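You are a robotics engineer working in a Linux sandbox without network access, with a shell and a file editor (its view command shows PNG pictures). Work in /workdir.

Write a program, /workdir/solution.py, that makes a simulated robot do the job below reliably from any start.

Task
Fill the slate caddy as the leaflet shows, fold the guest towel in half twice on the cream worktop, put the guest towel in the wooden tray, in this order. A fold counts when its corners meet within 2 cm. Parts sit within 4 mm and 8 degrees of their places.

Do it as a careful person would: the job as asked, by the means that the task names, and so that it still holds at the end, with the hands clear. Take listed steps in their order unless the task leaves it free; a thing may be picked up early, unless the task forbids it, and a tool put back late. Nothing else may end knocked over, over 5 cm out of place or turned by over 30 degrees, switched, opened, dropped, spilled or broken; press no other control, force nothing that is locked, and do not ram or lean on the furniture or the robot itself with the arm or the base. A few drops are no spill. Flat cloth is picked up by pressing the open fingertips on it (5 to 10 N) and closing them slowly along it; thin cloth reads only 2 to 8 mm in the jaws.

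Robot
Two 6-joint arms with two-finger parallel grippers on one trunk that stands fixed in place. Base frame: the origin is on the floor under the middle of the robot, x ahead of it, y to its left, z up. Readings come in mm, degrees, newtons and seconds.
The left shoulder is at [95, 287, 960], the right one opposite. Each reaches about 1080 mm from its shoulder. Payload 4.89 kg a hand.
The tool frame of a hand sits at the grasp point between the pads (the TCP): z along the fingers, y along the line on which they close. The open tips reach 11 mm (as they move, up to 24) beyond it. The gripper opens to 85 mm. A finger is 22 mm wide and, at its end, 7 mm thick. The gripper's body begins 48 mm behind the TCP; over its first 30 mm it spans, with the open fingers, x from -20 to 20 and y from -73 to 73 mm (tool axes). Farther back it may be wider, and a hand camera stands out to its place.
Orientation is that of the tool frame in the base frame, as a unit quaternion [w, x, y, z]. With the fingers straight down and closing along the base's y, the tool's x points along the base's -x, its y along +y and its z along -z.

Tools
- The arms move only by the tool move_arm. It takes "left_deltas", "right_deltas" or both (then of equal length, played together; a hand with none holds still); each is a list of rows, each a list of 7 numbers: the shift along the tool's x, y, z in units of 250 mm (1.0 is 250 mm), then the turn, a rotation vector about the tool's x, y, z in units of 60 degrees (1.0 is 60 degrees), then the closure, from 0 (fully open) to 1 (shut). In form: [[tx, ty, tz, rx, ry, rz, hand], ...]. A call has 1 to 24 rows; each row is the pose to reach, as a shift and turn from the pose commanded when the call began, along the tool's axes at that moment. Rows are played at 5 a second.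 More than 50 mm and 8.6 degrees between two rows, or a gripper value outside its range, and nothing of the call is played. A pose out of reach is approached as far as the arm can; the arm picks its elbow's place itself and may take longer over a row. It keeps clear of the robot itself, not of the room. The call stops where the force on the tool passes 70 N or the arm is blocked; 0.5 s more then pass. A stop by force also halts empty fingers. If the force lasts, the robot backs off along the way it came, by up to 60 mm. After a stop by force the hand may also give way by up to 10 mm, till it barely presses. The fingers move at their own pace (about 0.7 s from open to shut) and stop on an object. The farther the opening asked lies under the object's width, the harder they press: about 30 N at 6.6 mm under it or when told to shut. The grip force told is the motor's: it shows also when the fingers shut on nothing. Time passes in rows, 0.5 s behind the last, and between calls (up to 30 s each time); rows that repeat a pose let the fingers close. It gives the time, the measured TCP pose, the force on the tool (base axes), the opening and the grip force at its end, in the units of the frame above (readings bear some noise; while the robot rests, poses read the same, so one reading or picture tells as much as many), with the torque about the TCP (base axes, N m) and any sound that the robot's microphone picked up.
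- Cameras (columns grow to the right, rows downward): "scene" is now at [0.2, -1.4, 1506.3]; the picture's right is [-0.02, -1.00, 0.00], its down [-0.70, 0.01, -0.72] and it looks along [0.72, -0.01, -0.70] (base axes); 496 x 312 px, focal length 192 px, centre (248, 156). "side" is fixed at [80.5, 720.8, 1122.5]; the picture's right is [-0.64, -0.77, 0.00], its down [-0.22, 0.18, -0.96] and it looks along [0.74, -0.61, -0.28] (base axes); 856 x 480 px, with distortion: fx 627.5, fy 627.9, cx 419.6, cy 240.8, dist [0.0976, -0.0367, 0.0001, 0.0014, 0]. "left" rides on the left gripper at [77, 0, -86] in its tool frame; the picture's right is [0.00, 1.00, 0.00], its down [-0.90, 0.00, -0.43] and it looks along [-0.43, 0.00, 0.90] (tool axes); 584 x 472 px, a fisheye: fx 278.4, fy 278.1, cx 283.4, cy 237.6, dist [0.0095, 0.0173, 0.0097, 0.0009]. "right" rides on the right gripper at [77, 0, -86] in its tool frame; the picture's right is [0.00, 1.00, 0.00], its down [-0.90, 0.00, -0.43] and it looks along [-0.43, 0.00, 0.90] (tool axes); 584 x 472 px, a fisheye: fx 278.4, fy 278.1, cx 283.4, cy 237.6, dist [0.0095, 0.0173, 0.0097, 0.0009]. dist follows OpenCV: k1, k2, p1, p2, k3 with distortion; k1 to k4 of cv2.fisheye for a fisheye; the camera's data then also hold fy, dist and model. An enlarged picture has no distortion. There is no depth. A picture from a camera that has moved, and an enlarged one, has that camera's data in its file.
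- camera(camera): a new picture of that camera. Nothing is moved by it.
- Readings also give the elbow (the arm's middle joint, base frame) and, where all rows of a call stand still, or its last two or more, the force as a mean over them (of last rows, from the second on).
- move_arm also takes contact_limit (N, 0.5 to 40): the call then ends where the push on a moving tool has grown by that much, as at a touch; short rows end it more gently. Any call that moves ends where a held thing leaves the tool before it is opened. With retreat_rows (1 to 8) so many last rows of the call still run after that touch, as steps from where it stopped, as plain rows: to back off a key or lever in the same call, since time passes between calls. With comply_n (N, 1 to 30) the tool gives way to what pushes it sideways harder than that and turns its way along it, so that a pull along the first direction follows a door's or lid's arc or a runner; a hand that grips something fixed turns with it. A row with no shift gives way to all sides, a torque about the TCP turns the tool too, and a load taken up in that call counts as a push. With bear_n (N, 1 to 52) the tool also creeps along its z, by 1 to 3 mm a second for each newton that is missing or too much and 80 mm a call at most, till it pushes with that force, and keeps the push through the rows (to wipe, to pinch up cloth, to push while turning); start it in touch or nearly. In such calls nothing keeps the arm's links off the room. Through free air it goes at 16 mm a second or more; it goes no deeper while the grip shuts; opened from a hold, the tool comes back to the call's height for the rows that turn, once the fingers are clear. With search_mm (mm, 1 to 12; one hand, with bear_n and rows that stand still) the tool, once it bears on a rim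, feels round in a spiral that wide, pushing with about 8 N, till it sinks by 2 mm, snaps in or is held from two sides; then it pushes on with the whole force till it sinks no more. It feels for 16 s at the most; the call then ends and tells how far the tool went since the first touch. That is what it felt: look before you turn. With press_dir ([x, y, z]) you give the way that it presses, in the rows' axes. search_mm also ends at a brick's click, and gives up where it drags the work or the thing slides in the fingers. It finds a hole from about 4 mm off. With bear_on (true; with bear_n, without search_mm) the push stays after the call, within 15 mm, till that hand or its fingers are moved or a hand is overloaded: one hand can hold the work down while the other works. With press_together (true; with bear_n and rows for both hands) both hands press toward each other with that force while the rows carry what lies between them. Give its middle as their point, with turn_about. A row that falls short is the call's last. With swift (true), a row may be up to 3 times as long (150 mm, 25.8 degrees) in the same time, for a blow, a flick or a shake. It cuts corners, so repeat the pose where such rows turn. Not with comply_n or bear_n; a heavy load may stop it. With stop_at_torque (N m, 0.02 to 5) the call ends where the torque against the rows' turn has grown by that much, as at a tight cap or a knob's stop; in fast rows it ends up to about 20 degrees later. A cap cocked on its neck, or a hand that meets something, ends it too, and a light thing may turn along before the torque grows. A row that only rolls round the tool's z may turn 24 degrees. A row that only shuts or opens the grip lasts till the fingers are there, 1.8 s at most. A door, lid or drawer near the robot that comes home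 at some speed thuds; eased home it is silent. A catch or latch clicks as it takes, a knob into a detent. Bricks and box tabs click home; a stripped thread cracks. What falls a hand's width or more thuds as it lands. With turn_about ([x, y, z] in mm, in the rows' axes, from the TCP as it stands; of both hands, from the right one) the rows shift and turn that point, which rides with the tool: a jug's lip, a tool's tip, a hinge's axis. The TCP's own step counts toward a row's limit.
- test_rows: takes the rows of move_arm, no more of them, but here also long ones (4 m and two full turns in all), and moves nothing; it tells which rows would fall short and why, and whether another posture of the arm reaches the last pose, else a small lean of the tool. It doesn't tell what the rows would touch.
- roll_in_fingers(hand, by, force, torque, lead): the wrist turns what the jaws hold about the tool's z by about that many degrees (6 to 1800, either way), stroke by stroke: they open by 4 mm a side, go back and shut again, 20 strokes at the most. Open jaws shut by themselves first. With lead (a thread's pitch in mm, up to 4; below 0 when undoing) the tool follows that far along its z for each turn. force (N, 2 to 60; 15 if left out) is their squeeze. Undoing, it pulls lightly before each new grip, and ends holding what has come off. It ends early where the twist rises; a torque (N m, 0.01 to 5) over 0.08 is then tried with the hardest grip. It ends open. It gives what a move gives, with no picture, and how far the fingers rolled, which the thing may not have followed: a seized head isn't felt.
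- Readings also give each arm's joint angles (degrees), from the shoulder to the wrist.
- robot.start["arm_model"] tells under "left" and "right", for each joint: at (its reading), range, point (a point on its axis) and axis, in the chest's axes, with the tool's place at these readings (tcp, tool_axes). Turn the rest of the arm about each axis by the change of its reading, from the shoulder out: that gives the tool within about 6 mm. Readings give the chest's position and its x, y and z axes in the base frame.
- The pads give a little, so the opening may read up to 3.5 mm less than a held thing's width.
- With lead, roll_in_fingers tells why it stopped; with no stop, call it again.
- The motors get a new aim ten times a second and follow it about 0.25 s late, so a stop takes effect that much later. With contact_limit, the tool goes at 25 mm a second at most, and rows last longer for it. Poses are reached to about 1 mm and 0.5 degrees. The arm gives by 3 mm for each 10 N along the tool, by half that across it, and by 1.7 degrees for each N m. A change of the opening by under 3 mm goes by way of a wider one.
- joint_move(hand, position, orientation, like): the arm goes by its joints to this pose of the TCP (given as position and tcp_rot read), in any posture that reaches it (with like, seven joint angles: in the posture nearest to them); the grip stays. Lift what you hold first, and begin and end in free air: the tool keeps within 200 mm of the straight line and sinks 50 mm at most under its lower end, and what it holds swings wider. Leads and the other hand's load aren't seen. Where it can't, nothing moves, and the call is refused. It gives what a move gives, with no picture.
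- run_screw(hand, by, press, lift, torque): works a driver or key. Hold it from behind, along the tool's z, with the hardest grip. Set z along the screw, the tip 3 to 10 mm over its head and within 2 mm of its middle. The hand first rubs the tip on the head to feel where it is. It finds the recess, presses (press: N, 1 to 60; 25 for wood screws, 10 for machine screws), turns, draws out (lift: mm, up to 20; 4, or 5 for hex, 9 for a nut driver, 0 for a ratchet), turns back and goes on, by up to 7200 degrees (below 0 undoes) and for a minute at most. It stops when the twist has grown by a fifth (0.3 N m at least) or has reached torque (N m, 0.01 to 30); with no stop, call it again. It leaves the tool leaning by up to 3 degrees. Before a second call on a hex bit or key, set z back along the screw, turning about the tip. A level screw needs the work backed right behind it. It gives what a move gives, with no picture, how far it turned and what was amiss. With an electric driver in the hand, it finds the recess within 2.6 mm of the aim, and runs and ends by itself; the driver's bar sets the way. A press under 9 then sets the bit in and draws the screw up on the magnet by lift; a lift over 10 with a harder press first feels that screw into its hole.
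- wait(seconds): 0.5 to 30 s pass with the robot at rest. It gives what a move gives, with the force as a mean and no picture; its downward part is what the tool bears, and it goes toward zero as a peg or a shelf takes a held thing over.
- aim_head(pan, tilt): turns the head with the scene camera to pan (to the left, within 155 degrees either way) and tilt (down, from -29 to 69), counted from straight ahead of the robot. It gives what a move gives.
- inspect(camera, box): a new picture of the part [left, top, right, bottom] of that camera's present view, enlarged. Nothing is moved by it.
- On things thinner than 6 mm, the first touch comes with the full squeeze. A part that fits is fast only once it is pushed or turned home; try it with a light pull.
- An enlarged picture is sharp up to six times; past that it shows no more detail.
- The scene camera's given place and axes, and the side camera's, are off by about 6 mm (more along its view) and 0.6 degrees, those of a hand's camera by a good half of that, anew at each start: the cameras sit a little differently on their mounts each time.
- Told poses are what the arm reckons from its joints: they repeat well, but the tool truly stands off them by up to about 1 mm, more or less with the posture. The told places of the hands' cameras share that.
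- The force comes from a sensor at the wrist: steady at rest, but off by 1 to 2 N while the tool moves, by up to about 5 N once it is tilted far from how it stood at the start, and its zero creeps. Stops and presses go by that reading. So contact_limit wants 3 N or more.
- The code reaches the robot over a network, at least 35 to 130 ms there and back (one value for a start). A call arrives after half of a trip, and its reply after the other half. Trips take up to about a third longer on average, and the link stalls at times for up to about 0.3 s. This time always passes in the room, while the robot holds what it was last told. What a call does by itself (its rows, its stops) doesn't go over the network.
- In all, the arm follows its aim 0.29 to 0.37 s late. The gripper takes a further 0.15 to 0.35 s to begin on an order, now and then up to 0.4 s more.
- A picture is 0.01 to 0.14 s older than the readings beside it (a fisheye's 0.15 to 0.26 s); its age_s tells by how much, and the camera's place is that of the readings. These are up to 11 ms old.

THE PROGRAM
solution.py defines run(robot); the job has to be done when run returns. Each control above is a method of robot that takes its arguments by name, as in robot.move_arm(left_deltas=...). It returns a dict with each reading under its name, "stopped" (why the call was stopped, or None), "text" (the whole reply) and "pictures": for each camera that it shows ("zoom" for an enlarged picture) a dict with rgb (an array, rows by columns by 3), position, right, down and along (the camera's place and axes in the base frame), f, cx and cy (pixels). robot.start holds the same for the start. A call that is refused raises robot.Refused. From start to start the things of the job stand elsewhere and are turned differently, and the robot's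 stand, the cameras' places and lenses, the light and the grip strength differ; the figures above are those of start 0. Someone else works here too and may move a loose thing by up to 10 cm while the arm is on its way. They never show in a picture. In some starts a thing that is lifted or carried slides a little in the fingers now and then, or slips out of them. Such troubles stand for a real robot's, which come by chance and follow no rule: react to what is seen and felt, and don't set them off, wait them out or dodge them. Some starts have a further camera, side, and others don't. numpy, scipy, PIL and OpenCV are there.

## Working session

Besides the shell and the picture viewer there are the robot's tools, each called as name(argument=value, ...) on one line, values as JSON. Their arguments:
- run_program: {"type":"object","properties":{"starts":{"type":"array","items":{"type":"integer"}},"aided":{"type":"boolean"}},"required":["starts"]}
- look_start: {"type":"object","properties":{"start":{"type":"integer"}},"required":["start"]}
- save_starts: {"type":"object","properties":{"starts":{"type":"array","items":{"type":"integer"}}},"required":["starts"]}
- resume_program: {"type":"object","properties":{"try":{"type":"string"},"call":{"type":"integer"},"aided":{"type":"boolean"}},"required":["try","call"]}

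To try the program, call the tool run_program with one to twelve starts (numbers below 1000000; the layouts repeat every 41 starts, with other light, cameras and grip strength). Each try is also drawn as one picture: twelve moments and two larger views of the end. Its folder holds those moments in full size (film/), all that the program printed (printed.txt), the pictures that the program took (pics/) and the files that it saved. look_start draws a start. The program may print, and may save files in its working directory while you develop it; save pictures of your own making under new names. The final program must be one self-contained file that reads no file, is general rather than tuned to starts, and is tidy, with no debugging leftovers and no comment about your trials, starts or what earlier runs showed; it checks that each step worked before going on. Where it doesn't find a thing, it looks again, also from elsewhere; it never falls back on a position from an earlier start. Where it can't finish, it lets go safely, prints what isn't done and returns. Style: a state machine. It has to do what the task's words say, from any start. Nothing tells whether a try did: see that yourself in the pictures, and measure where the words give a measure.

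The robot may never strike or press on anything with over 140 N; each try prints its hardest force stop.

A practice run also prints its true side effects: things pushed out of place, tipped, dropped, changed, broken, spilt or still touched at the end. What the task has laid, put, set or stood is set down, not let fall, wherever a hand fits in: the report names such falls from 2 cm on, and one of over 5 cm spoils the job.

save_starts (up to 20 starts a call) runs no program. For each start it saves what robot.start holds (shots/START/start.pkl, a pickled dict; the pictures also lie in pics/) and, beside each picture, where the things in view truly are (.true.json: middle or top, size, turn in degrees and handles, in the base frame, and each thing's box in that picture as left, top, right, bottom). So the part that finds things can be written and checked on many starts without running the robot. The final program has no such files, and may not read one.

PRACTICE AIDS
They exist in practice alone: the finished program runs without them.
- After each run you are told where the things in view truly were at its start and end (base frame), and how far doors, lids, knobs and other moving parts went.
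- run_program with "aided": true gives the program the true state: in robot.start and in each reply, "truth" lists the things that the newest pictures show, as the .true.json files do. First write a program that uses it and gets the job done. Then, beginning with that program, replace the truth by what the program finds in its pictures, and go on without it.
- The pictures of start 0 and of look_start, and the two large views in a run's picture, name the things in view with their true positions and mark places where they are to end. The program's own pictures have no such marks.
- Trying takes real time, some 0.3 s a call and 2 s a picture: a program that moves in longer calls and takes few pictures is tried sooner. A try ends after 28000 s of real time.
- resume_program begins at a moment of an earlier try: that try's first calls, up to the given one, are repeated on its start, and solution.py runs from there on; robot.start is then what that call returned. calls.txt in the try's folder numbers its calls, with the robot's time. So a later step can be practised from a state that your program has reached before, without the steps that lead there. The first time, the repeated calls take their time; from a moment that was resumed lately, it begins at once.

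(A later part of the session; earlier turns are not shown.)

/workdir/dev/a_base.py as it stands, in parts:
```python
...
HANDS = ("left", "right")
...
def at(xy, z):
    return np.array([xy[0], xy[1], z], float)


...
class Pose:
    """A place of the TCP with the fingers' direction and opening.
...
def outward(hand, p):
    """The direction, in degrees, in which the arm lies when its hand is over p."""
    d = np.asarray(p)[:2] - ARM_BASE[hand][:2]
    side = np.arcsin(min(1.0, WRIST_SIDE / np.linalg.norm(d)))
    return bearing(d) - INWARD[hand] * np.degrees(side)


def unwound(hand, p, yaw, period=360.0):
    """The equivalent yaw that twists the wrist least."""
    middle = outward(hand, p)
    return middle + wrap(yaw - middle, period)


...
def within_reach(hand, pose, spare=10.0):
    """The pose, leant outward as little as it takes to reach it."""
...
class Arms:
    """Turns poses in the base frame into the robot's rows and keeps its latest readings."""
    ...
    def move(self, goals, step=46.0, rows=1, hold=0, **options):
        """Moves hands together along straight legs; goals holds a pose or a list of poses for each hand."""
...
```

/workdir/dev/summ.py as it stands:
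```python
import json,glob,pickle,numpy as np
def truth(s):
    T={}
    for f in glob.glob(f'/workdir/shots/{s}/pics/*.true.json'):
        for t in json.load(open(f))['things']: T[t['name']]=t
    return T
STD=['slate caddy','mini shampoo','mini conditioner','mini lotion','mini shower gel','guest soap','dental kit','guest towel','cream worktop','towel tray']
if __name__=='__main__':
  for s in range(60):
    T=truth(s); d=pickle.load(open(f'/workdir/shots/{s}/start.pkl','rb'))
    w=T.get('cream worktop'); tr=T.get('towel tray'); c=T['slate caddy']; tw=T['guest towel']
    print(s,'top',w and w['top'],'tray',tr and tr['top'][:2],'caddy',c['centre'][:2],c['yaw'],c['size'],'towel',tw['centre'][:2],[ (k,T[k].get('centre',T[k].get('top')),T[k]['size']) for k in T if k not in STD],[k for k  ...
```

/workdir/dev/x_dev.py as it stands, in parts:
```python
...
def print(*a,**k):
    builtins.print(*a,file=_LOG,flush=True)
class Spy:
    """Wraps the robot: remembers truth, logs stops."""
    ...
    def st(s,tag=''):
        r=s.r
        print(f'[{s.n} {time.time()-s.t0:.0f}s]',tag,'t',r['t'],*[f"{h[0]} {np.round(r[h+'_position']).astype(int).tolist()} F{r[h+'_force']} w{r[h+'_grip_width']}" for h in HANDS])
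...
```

View /workdir/out/m.png

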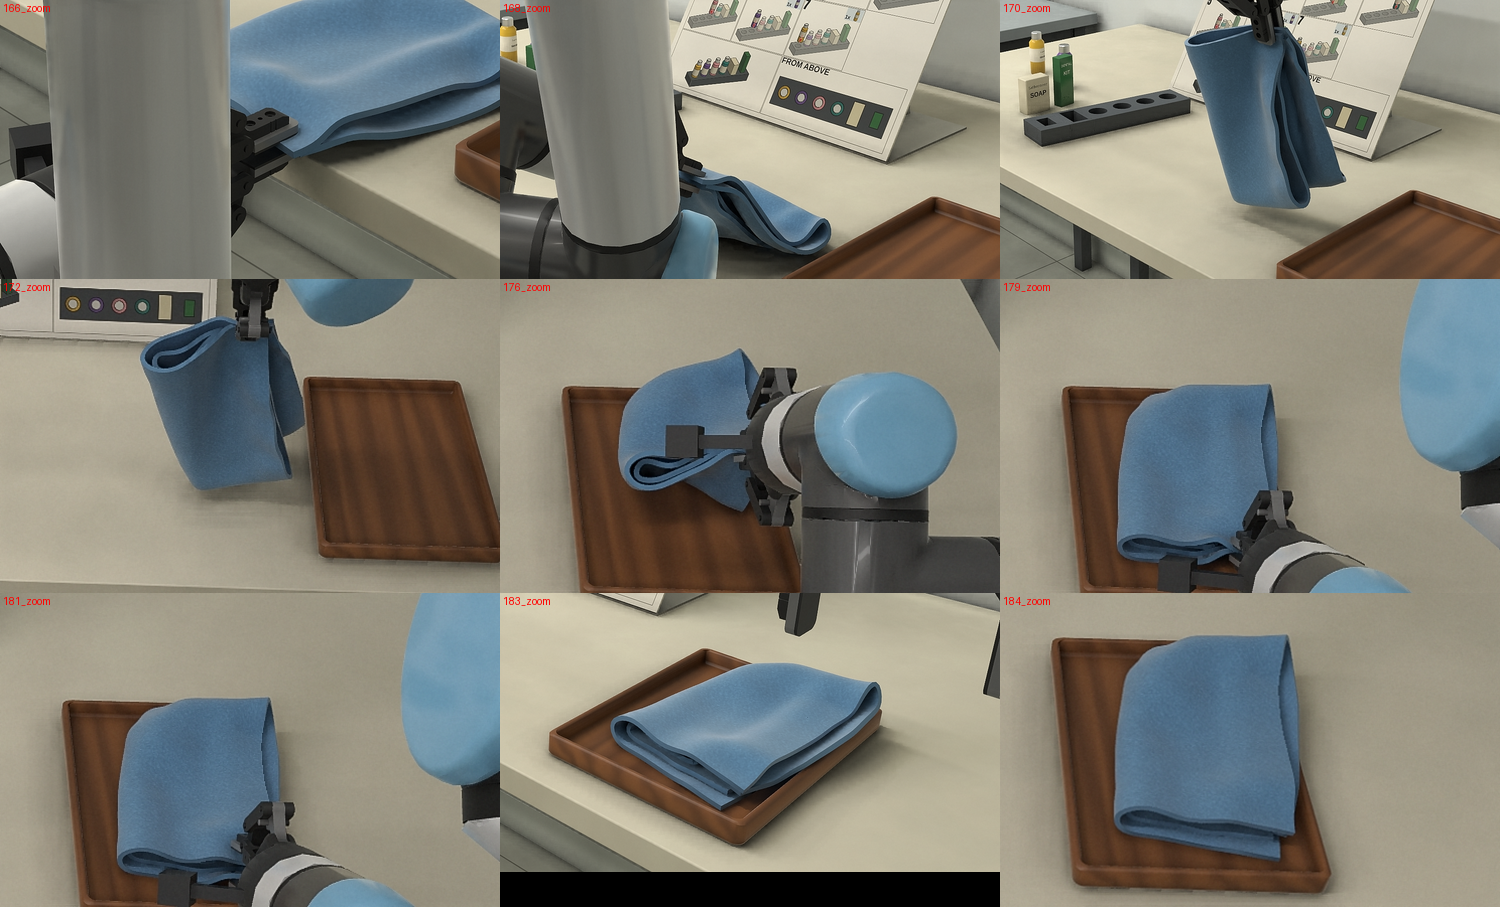

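```bash
cd /workdir
cat > dev/v_scan.py <<'EOF'
import pickle,sys,numpy as np,cv2
def proj(c,P):
    d=np.atleast_2d(P)-c['position']; v=np.stack([d@c['right'],d@c['down'],d@c['along']],1)
    return v[:,:2]/v[:,2:]*c['f']+[c['cx'],c['cy']]
rows=[]
for s in sys.argv[2:]:
    D=pickle.load(open(f'/workdir/runs/011_start{s}/scan.pkl','rb'))
    row=[]
    for d in D:
        if d['tag']=='turned' : continue
        k=sys.argv[1]; c=d['pics'][k]; im=c['rgb'].copy(); own=d['own'][k=='hand']
        u=proj(c,own)
        for i,q in enumerate(u): cv2.circle(im,tuple(q.astype(int).tolist()),5,[(255,0,0),(0,255,0),(255,255,0),(255,0,255)][i],1,cv2.LINE_AA)
        x=int(np.clip(u[:,0].mean(),95,im.shape[1]-95))
        im=im[:,x-95:x+95] if k=='scene' else cv2.resize(im[::-1,::-1][:,max(0,im.shape[1]-x-150):][:,:300],(190,370))
        row.append(im)
    row+= [row[0]*0]*(10-len(row))
    rows.append(np.hstack(row))
cv2.imwrite('/workdir/out/m.png',np.vstack(rows)[...,::-1])
EOF
python3 dev/v_scan.py scene 3 9 12 23 31; for s in 3 9 12 23 31; do echo $s; grep -A1 "turned\|airgrasp\|stretched" runs/011_start$s/log.txt | grep -v '^--' | cut -c1-135; done
```

```text
3
[41 180s] turned t 54.7 l [576, -20, 1075] F[0.9, -0.9, -1.8] w85.0 r [666, -212, 1266] F[-0.4, -0.1, -0.6] w3.1
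    towel [[621, -204, 766], [697, -138, 1045], [667, -195, 1242], [708, -258, 853]] open 0.1 top 1263.0 
[44 194s] airgrasp t 58.9 l [694, -135, 1058] F[0.9, -0.5, -1.7] w2.3 r [666, -212, 1266] F[0.0, 0.0, -0.7] w3.1
    towel [[623, -200, 767], [699, -145, 1044], [667, -195, 1242], [708, -265, 853]] open 0.1 top 1263.0 
[82 377s] turned t 103.2 l [664, -40, 1270] F[-0.8, 0.1, -0.9] w2.3 r [577, -232, 1072] F[0.2, 5.8, 0.7] w85.0
    towel [[674, 36, 852], [672, -46, 1256], [718, -38, 1024], [623, -82, 755]] open 0.14 top 1256.0 
[85 394s] airgrasp t 108.1 l [664, -40, 1270] F[-0.4, -0.2, -1.0] w2.3 r [716, -42, 1035] F[-0.1, 5.4, 1.2] w2.7
    towel [[715, -134, 853], [672, -46, 1256], [585, 28, 1026], [724, -1, 758]] open 0.15 top 1256.0 
[87 434s] stretched 220 5.3 t 116.0 l [665, -42, 1190] F[0.3, -5.6, 1.2] w2.3 r [665, -260, 1186] F[0.0, 5.1, -1.6] w2.7
[88 435s] hanging flat t 116.0 l [665, -42, 1190] F[0.3, -5.6, 1.2] w2.3 r [665, -260, 1186] F[0.0, 5.1, -1.6] w2.7
9
[41 151s] turned t 45.2 l [578, 80, 1074] F[0.9, 2.0, -2.2] w85.0 r [664, -109, 1266] F[-0.2, -0.3, -0.7] w3.5
    towel [[709, -60, 757], [620, -35, 1015], [664, -107, 1243], [601, -66, 854]] open 0.11 top 1256.0 
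[44 162s] airgrasp t 49.1 l [620, -31, 1027] F[1.2, 1.6, -2.0] w2.8 r [664, -109, 1266] F[0.5, 0.0, -0.8] w3.5
    towel [[709, -60, 758], [624, -37, 1014], [664, -107, 1243], [604, -72, 853]] open 0.11 top 1256.0 
[82 334s] turned t 88.2 l [667, 10, 1269] F[0.5, 1.4, -1.0] w2.4 r [576, -179, 1072] F[-2.5, 0.7, -0.9] w85.0
    towel [[589, 52, 854], [666, 3, 1258], [634, -36, 1045], [723, 38, 772]] open 0.14 top 1260.0 
[85 344s] airgrasp t 92.2 l [667, 10, 1269] F[0.3, 0.9, -0.8] w2.4 r [630, -38, 1054] F[-2.2, 0.8, -1.2] w0.0
    towel [[602, 55, 852], [666, 3, 1258], [660, -27, 1044], [724, 37, 773]] open 0.14 top 1260.0 
[91 374s] turned t 100.5 l [667, 10, 1268] F[0.2, 1.5, -0.4] w2.4 r [576, -179, 1072] F[-2.0, 0.9, -0.6] w85.0
    towel [[595, 35, 851], [667, 3, 1258], [662, -50, 1047], [711, 52, 771]] open 0.14 top 1260.0 
[94 386s] airgrasp t 104.4 l [667, 10, 1268] F[0.7, 2.0, -1.0] w2.4 r [659, -52, 1056] F[-2.4, 0.7, -1.0] w0.0
    towel [[596, 40, 852], [667, 3, 1258], [678, -28, 1044], [711, 55, 771]] open 0.14 top 1260.0 
[100 417s] turned t 112.8 l [666, 10, 1268] F[0.7, 1.2, -0.8] w2.4 r [576, -180, 1072] F[-2.0, 1.3, -0.9] w84.7
    towel [[695, 84, 852], [662, 9, 1257], [606, 12, 1052], [714, -24, 773]] open 0.14 top 1261.0 
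[103 432s] airgrasp t 117.4 l [666, 10, 1268] F[0.4, 1.9, -1.0] w2.4 r [603, 10, 1061] F[-2.3, 0.6, -0.9] w2.8
    towel [[684, 86, 852], [662, 9, 1257], [602, 9, 1053], [723, -11, 773]] open 0.14 top 1261.0 
[104 447s] stretched 220 3.0 t 120.8 l [667, 60, 1189] F[0.7, -2.6, 0.1] w2.4 r [664, -158, 1186] F[-0.2, 3.4, -1.0] w2.8
[105 448s] hanging flat t 120.8 l [667, 60, 1189] F[0.7, -2.6, 0.1] w2.4 r [664, -158, 1186] F[-0.2, 3.4, -1.0] w2.8
12
[41 153s] turned t 47.5 l [626, 80, 1075] F[0.7, 1.7, -2.1] w85.1 r [714, -108, 1266] F[-0.5, 0.2, -0.7] w2.5
    towel [[744, -48, 767], [713, -22, 1036], [723, -123, 1245], [634, -118, 861]] open 0.11 top 1262.0 
[44 166s] airgrasp t 51.5 l [711, -19, 1049] F[1.0, 1.6, -2.2] w0.0 r [714, -108, 1266] F[-0.6, -0.2, -0.3] w2.5
    towel [[756, -62, 766], [752, -41, 1039], [723, -123, 1245], [625, -92, 862]] open 0.11 top 1262.0 
[50 196s] turned t 59.5 l [626, 80, 1075] F[0.4, 1.7, -2.4] w85.1 r [714, -108, 1267] F[-0.4, -0.2, -1.1] w2.5
    towel [[690, -46, 766], [650, -53, 1036], [730, -116, 1247], [673, -174, 861]] open 0.11 top 1262.0 
[53 209s] airgrasp t 63.5 l [648, -50, 1049] F[0.7, 1.5, -2.3] w2.9 r [714, -108, 1267] F[-0.4, 0.2, -0.1] w2.5
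    towel [[681, -51, 766], [649, -53, 1036], [730, -116, 1246], [683, -177, 860]] open 0.11 top 1262.0 
[91 398s] turned t 105.9 l [714, 10, 1270] F[0.8, 1.3, -1.0] w2.5 r [624, -179, 1072] F[-2.2, -0.7, -2.9] w82.8
    towel [[799, 49, 858], [730, 1, 1267], [764, 12, 1041], [646, 0, 773]] open 0.16 top 1267.0 
[94 418s] airgrasp t 111.4 l [714, 10, 1270] F[0.7, 0.6, -1.8] w2.5 r [760, 10, 1050] F[-2.5, -0.5, -2.9] w4.8
    towel [[820, 62, 866], [730, 1, 1267], [585, 52, 1055], [748, 63, 776]] open 0.14 top 1267.0 
[96 458s] stretched 220 11.4 t 119.6 l [714, 56, 1191] F[0.6, -10.8, 0.6] w2.5 r [713, -154, 1187] F[-0.2, 12.0, -1.6] w4.8
[97 459s] hanging flat t 119.6 l [714, 56, 1191] F[0.6, -10.8, 0.6] w2.5 r [713, -154, 1187] F[-0.2, 12.0, -1.6] w4.8
23
[41 178s] turned t 52.5 l [576, 180, 1076] F[0.5, -0.5, 0.7] w85.1 r [666, -11, 1266] F[-0.4, 0.8, -0.4] w2.9
    towel [[681, -67, 767], [589, 24, 1049], [660, -8, 1240], [667, 25, 853]] open 0.1 top 1264.0 
[44 191s] airgrasp t 56.7 l [587, 27, 1063] F[-0.1, -0.2, 1.0] w0.0 r [666, -11, 1266] F[-0.3, 0.5, -0.4] w2.9
    towel [[677, -66, 767], [594, 4, 1046], [660, -8, 1240], [675, 32, 853]] open 0.1 top 1264.0 
[50 224s] turned t 65.2 l [576, 180, 1075] F[0.4, -0.7, 0.8] w85.1 r [666, -12, 1267] F[-0.1, 0.4, -0.9] w2.9
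    towel [[679, -65, 767], [590, 21, 1049], [660, -10, 1241], [670, 29, 853]] open 0.1 top 1264.0 
[53 237s] airgrasp t 69.3 l [587, 24, 1063] F[0.1, -0.4, 0.6] w0.0 r [666, -12, 1266] F[-0.5, 0.1, -0.6] w2.9
    towel [[679, -65, 767], [595, 1, 1046], [660, -9, 1241], [676, 34, 853]] open 0.1 top 1264.0 
[59 276s] turned t 77.6 l [576, 180, 1076] F[0.4, -0.9, 0.5] w85.1 r [666, -12, 1266] F[-0.8, 0.0, -0.5] w2.9
    towel [[613, -19, 764], [688, 68, 1045], [670, -2, 1242], [709, -15, 850]] open 0.1 top 1262.0 
[62 293s] airgrasp t 82.0 l [686, 71, 1059] F[0.7, -0.1, 0.8] w2.4 r [666, -12, 1266] F[-0.5, 0.5, -0.3] w2.9
    towel [[622, -4, 764], [692, 61, 1044], [670, -2, 1242], [713, -26, 850]] open 0.1 top 1262.0 
[100 458s] turned t 126.5 l [665, 110, 1270] F[0.1, 0.3, 0.0] w2.4 r [577, -82, 1072] F[-0.6, 1.3, -1.0] w85.1
    towel [[719, 143, 843], [668, 97, 1255], [663, 68, 1039], [608, 160, 761]] open 0.14 top 1255.0 
[103 470s] airgrasp t 131.2 l [665, 110, 1270] F[0.2, 0.7, -0.2] w2.4 r [661, 63, 1049] F[-0.4, 1.7, -1.1] w2.9
    towel [[717, 142, 842], [668, 97, 1255], [663, 68, 1040], [620, 169, 761]] open 0.14 top 1255.0 
[109 513s] stretched 260 3.0 t 144.0 l [664, 179, 1190] F[0.2, -2.6, 0.4] w2.4 r [666, -80, 1186] F[-0.4, 3.5, -0.1] w2.4
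[110 514s] hanging flat t 144.0 l [664, 179, 1190] F[0.2, -2.6, 0.4] w2.4 r [666, -80, 1186] F[-0.4, 3.5, -0.1] w2.4
31
[41 151s] turned t 47.0 l [577, -20, 1076] F[0.7, 1.1, 0.1] w85.3 r [665, -211, 1267] F[0.0, 0.0, -0.6] w3.5
    towel [[724, -155, 785], [625, -115, 1058], [661, -218, 1242], [598, -181, 875]] open 0.11 top 1266.0 
[44 166s] airgrasp t 51.2 l [624, -112, 1072] F[1.1, 1.1, -0.1] w2.7 r [665, -211, 1267] F[-0.1, -0.2, -0.3] w3.5
    towel [[719, -151, 785], [627, -119, 1055], [661, -218, 1242], [600, -187, 875]] open 0.12 top 1266.0 
[82 337s] turned t 89.7 l [665, -40, 1270] F[0.3, -0.1, -0.4] w2.7 r [576, -232, 1073] F[-1.0, 1.6, 1.6] w84.8
    towel [[747, -24, 850], [672, -55, 1260], [684, -108, 1049], [614, 7, 769]] open 0.15 top 1260.0 
[85 350s] airgrasp t 94.0 l [665, -40, 1270] F[0.5, 0.3, -0.6] w2.7 r [681, -112, 1059] F[-0.9, 1.3, 1.6] w3.2
    towel [[748, -19, 851], [672, -55, 1260], [684, -106, 1050], [611, 3, 769]] open 0.14 top 1260.0 
[91 396s] stretched 260 5.0 t 106.5 l [664, -22, 1189] F[0.6, -5.1, -0.8] w2.7 r [665, -279, 1187] F[-0.1, 4.9, -0.6] w2.7
[92 397s] hanging flat t 106.5 l [664, -22, 1189] F[0.6, -5.1, -0.8] w2.7 r [665, -279, 1187] F[-0.1, 4.9, -0.6] w2.7
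```

View /workdir/out/m.png

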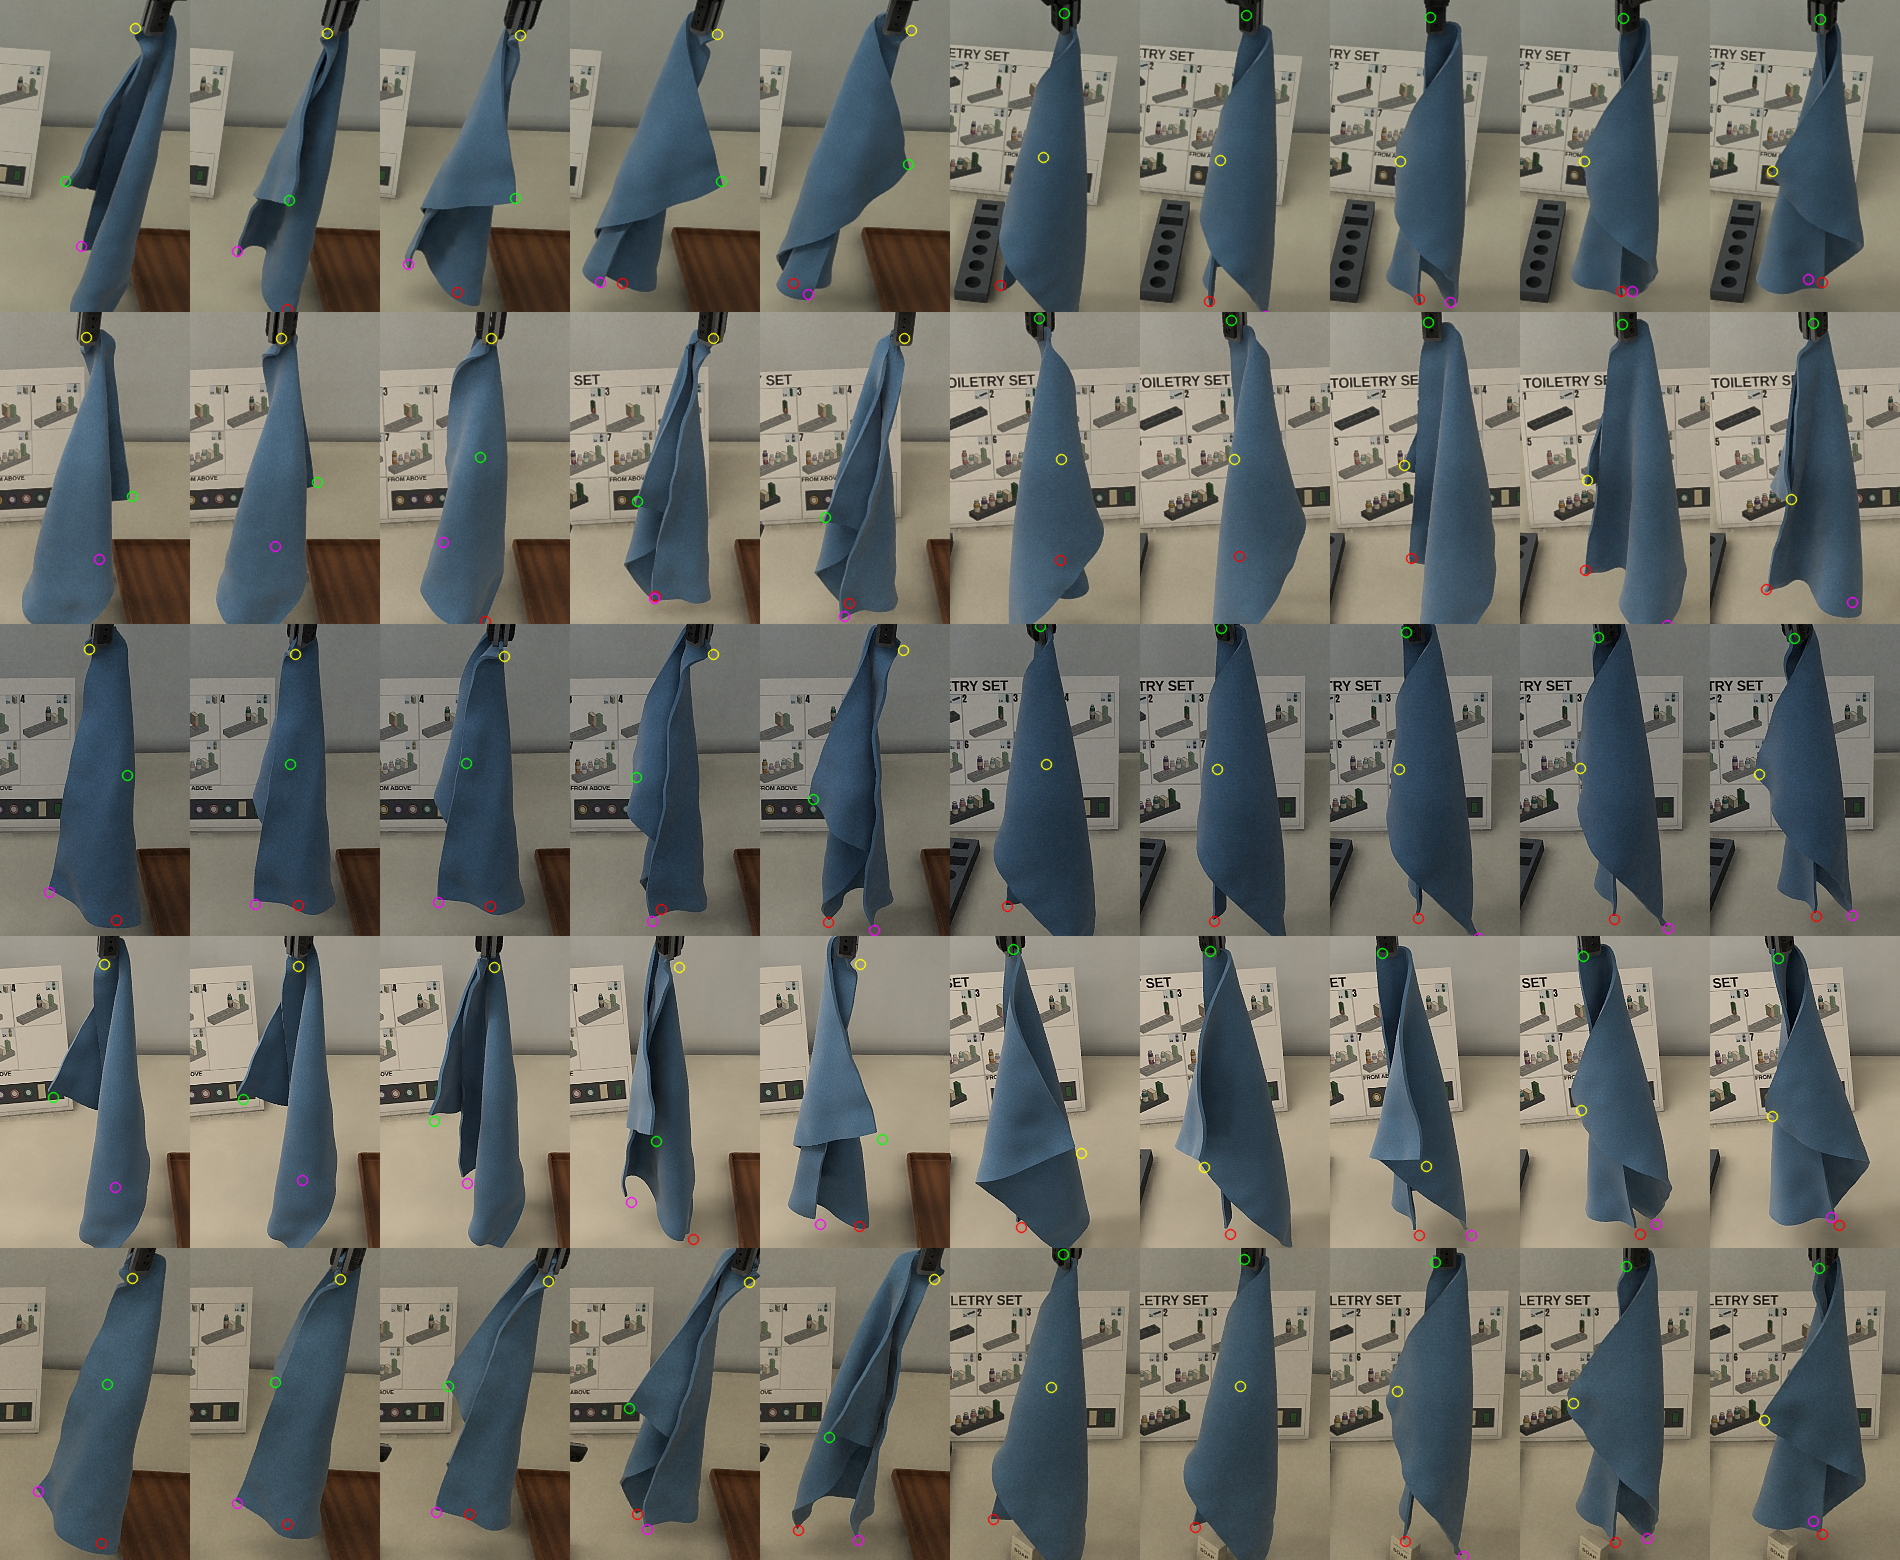

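```bash
cd /workdir
python3 - <<'EOF'
import sys; sys.path.insert(0,'dev')
from summ import *
for k,v in truth(16).items(): print({a:b for a,b in v.items() if a!='box'})
for s in range(41):
    T=truth(s); w=T.get('cream worktop'); c=T['slate caddy']
    P=[T[k]['centre'][:2] for k in STD[1:7] if k in T]
    print(s,w and [int(v) for v in w['top'][:2]],[int(v) for v in c['centre'][:2]],int(c['yaw']),'x',int(min(p[0] for p in P)),int(max(p[0] for p in P)),'y',int(min(p[1] for p in P)),int(max(p[1] for p in P)),len(P))
EOF
```

```text
{'name': 'slate caddy', 'centre': [816.0, 335.0, 753.0], 'size': [60.0, 270.0, 26.0], 'yaw': 81.0, 'tilt': 0, 'foot_top_z': [740.0, 766.0]}
{'name': 'mini shampoo', 'centre': [894.0, 641.0, 780.0], 'size': [28.0, 28.0, 81.0], 'yaw': 41.0, 'tilt': 0, 'foot_top_z': [740.0, 821.0]}
{'name': 'mini conditioner', 'centre': [876.0, 531.0, 780.0], 'size': [28.0, 28.0, 81.0], 'yaw': 113.0, 'tilt': 0, 'foot_top_z': [740.0, 821.0]}
{'name': 'mini lotion', 'centre': [700.0, 623.0, 780.0], 'size': [28.0, 28.0, 81.0], 'yaw': -11.0, 'tilt': 0, 'foot_top_z': [740.0, 821.0]}
{'name': 'mini shower gel', 'centre': [620.0, 466.0, 780.0], 'size': [28.0, 28.0, 81.0], 'yaw': -97.0, 'tilt': 0, 'foot_top_z': [740.0, 821.0]}
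{'name': 'guest soap', 'centre': [764.0, 466.0, 770.0], 'size': [46.0, 24.0, 60.0], 'yaw': 0.0, 'tilt': 0, 'foot_top_z': [740.0, 800.0]}
{'name': 'dental kit', 'centre': [820.0, 461.0, 782.0], 'size': [30.0, 18.0, 85.0], 'yaw': -173.0, 'tilt': 0, 'foot_top_z': [740.0, 825.0]}
{'name': 'guest towel', 'centre': [773.0, 53.0, 762.0], 'corners': [[885.0, 57.0, 763.0], [761.0, 182.0, 743.0], [711.0, -58.0, 746.0], [810.0, -82.0, 743.0]], 'top_z': 804.0, 'own_corners': [[802.0, 131.0, 743.0], [725.0, 24.0, 743.0], [711.0, -58.0, 746.0], [847.0, 100.0, 744.0]], 'lies_open': 0.26}
{'name': 'cream worktop', 'top': [955.0, 100.0, 740.0], 'size': [1420.0, 700.0], 'yaw': -90.0}
{'name': 'towel tray', 'top': [770.0, -235.0, 746.0], 'size': [178.0, 258.0], 'yaw': -90.0}
0 [1005, 0] [807, 306] -85 x 709 936 y 143 576 6
1 [955, -100] [806, 118] -121 x 704 987 y 249 449 6
2 [1005, 0] [823, 234] 86 x 766 941 y 316 529 6
3 [955, -100] [844, 64] -94 x 649 948 y 154 387 6
4 [955, 0] [760, 241] -99 x 699 920 y 376 596 6
5 [955, 50] [815, 215] 87 x 652 906 y 315 527 6
6 [1005, 0] [814, 269] -89 x 736 955 y 183 450 6
7 [955, 50] [795, 320] -80 x 676 960 y 189 540 6
8 [955, 0] [722, 284] -3 x 747 934 y 163 482 6
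9 [955, 0] [778, 229] 88 x 670 940 y 317 522 6
10 [955, 0] [826, 204] 103 x 714 902 y 361 572 6
11 [1005, -100] [874, 134] 73 x 714 969 y 258 435 6
12 [1005, 0] [858, 205] -99 x 734 944 y 327 488 6
13 [955, 100] [780, 352] -94 x 724 880 y 195 658 6
14 [955, -100] [824, 88] 88 x 700 878 y 207 456 6
15 [955, -100] [812, 121] -65 x 640 978 y 257 415 6
16 [955, 100] [816, 335] 81 x 620 894 y 461 641 6
17 [955, 100] [776, 280] -81 x 602 859 y 384 644 6
18 [955, -100] [791, 136] 79 x 667 961 y 234 412 6
19 [955, -50] [782, 165] -63 x 630 870 y 299 425 6
20 [955, -100] [813, 189] -92 x 668 940 y 109 385 6
21 [1005, 0] [810, 249] -73 x 752 981 y 350 536 6
22 [955, -100] [849, 155] 57 x 641 952 y 297 460 6
23 [955, 100] [770, 345] 91 x 662 957 y 473 590 6
24 [955, -100] [828, 96] 80 x 709 940 y 209 477 6
25 None [806, 182] -81 x 690 887 y 8 461 6
26 [955, -100] [807, 91] -86 x 696 969 y 186 449 6
27 [955, -100] [800, 205] -90 x 656 898 y 63 375 6
28 [955, 0] [799, 212] -112 x 651 950 y 324 510 6
29 [955, -100] [813, 102] 89 x 668 904 y 180 431 6
30 [955, -100] [816, 180] 70 x 633 966 y 303 467 6
31 [955, -100] [833, 166] -93 x 668 963 y -29 473 6
32 [955, -100] [770, 177] -92 x 698 930 y 103 401 6
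33 [1005, -50] [865, 250] -85 x 769 936 y 70 453 6
34 [955, 100] [802, 391] 89 x 680 883 y 238 633 6
35 [955, 0] [770, 275] -90 x 737 894 y 135 485 6
36 [955, 50] [773, 243] 92 x 717 963 y 340 612 6
37 [955, -100] [775, 200] -90 x 675 870 y 46 460 6
38 [955, -100] [789, 105] -78 x 624 961 y 243 424 6
39 [955, -100] [811, 86] 81 x 713 919 y 172 340 6
40 [955, 50] [819, 309] 54 x 674 971 y 455 578 6
```

```bash
cd /workdir && cat > dev/s1.py <<'EOF'
PARTS=['dental kit','guest soap','mini shower gel','mini lotion','mini conditioner','mini shampoo']
def run(robot):
    S=Spy(robot); A=Arms(S); D=[]
    def keep(tag,pic): D.append(dict(tag=tag,pic=pic,truth=dict(S.truth),aim={h:vars(A.aim[h]) for h in HANDS}))
    def box(cam,c,u,w):
        H,W=c['rgb'].shape[:2]; h=w*H/W
        x=np.clip(u[0]-w/2,0,W-w); y=np.clip(u[1]-h/2,0,H-h)
        return S.inspect(camera=cam,box=[int(x),int(y),int(x+w),int(y+h)])['pictures']['zoom']
    def px(c,p):
        d=np.array(p)-c['position']; return np.array([d@c['right'],d@c['down']])/(d@c['along'])*c['f']+[c['cx'],c['cy']]
    A.move({'left':Pose([300,740,1060],50),'right':Pose([330,-660,1060],-30)})
    S.aim_head(pan=0,tilt=42)
    c=S.camera(camera='scene')['pictures']['scene']; keep('scene',c)
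    for y in (520,200,-120,-380):
        keep('zoom',box('scene',c,px(c,[800,y,770]),c['f']*0.52))
    keep('leaflet',box('scene',c,px(c,[1050,80,850]),c['f']*0.6))
    T=S.truth; cad=np.array(T['slate caddy']['centre']); tray=np.array(T['towel tray']['top'])
    tw=np.array(T['guest towel']['centre'])
    for i,(dx,dy,z,yaw) in enumerate([(-20,0,930,0),(-20,-30,900,-80),(-20,30,900,80)]):
        P=within_reach('left',Pose([cad[0]+dx,cad[1]+dy,z],yaw))
        Q=within_reach('right',Pose([tray[0]+dx,tray[1]+dy,z],yaw))
        A.move({'left':P,'right':Q},hold=2)
        for h in HANDS: keep('cal '+h,S.camera(camera=h)['pictures'][h])
    A.move({'left':within_reach('left',Pose([740,450,1020],0)),'right':within_reach('right',Pose([tw[0]-30,tw[1]-30,930],0))},hold=2)
    keep('survey',S.camera(camera='left')['pictures']['left']); keep('heap',S.camera(camera='right')['pictures']['right'])
    A.move({'right':Pose([400,-560,1060],-30)})
    for n in PARTS:
        t=T[n]; p=np.array(t['centre'])
        yaw=unwound('left',p,t['yaw']-90,180) if 'mini' not in n else outward('left',p)
        A.move({'left':within_reach('left',Pose(at(p,880),yaw))},hold=2)
        keep(n,S.camera(camera='left')['pictures']['left'])
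        keep(n+' zoom',S.inspect(camera='left',box=[183,120,383,320])['pictures']['zoom'])
    pickle.dump(D,open('survey.pkl','wb')); S.st('end')
EOF
cat dev/a_base.py dev/x_dev.py dev/s1.py > solution.py
```

```text
(no output)
```

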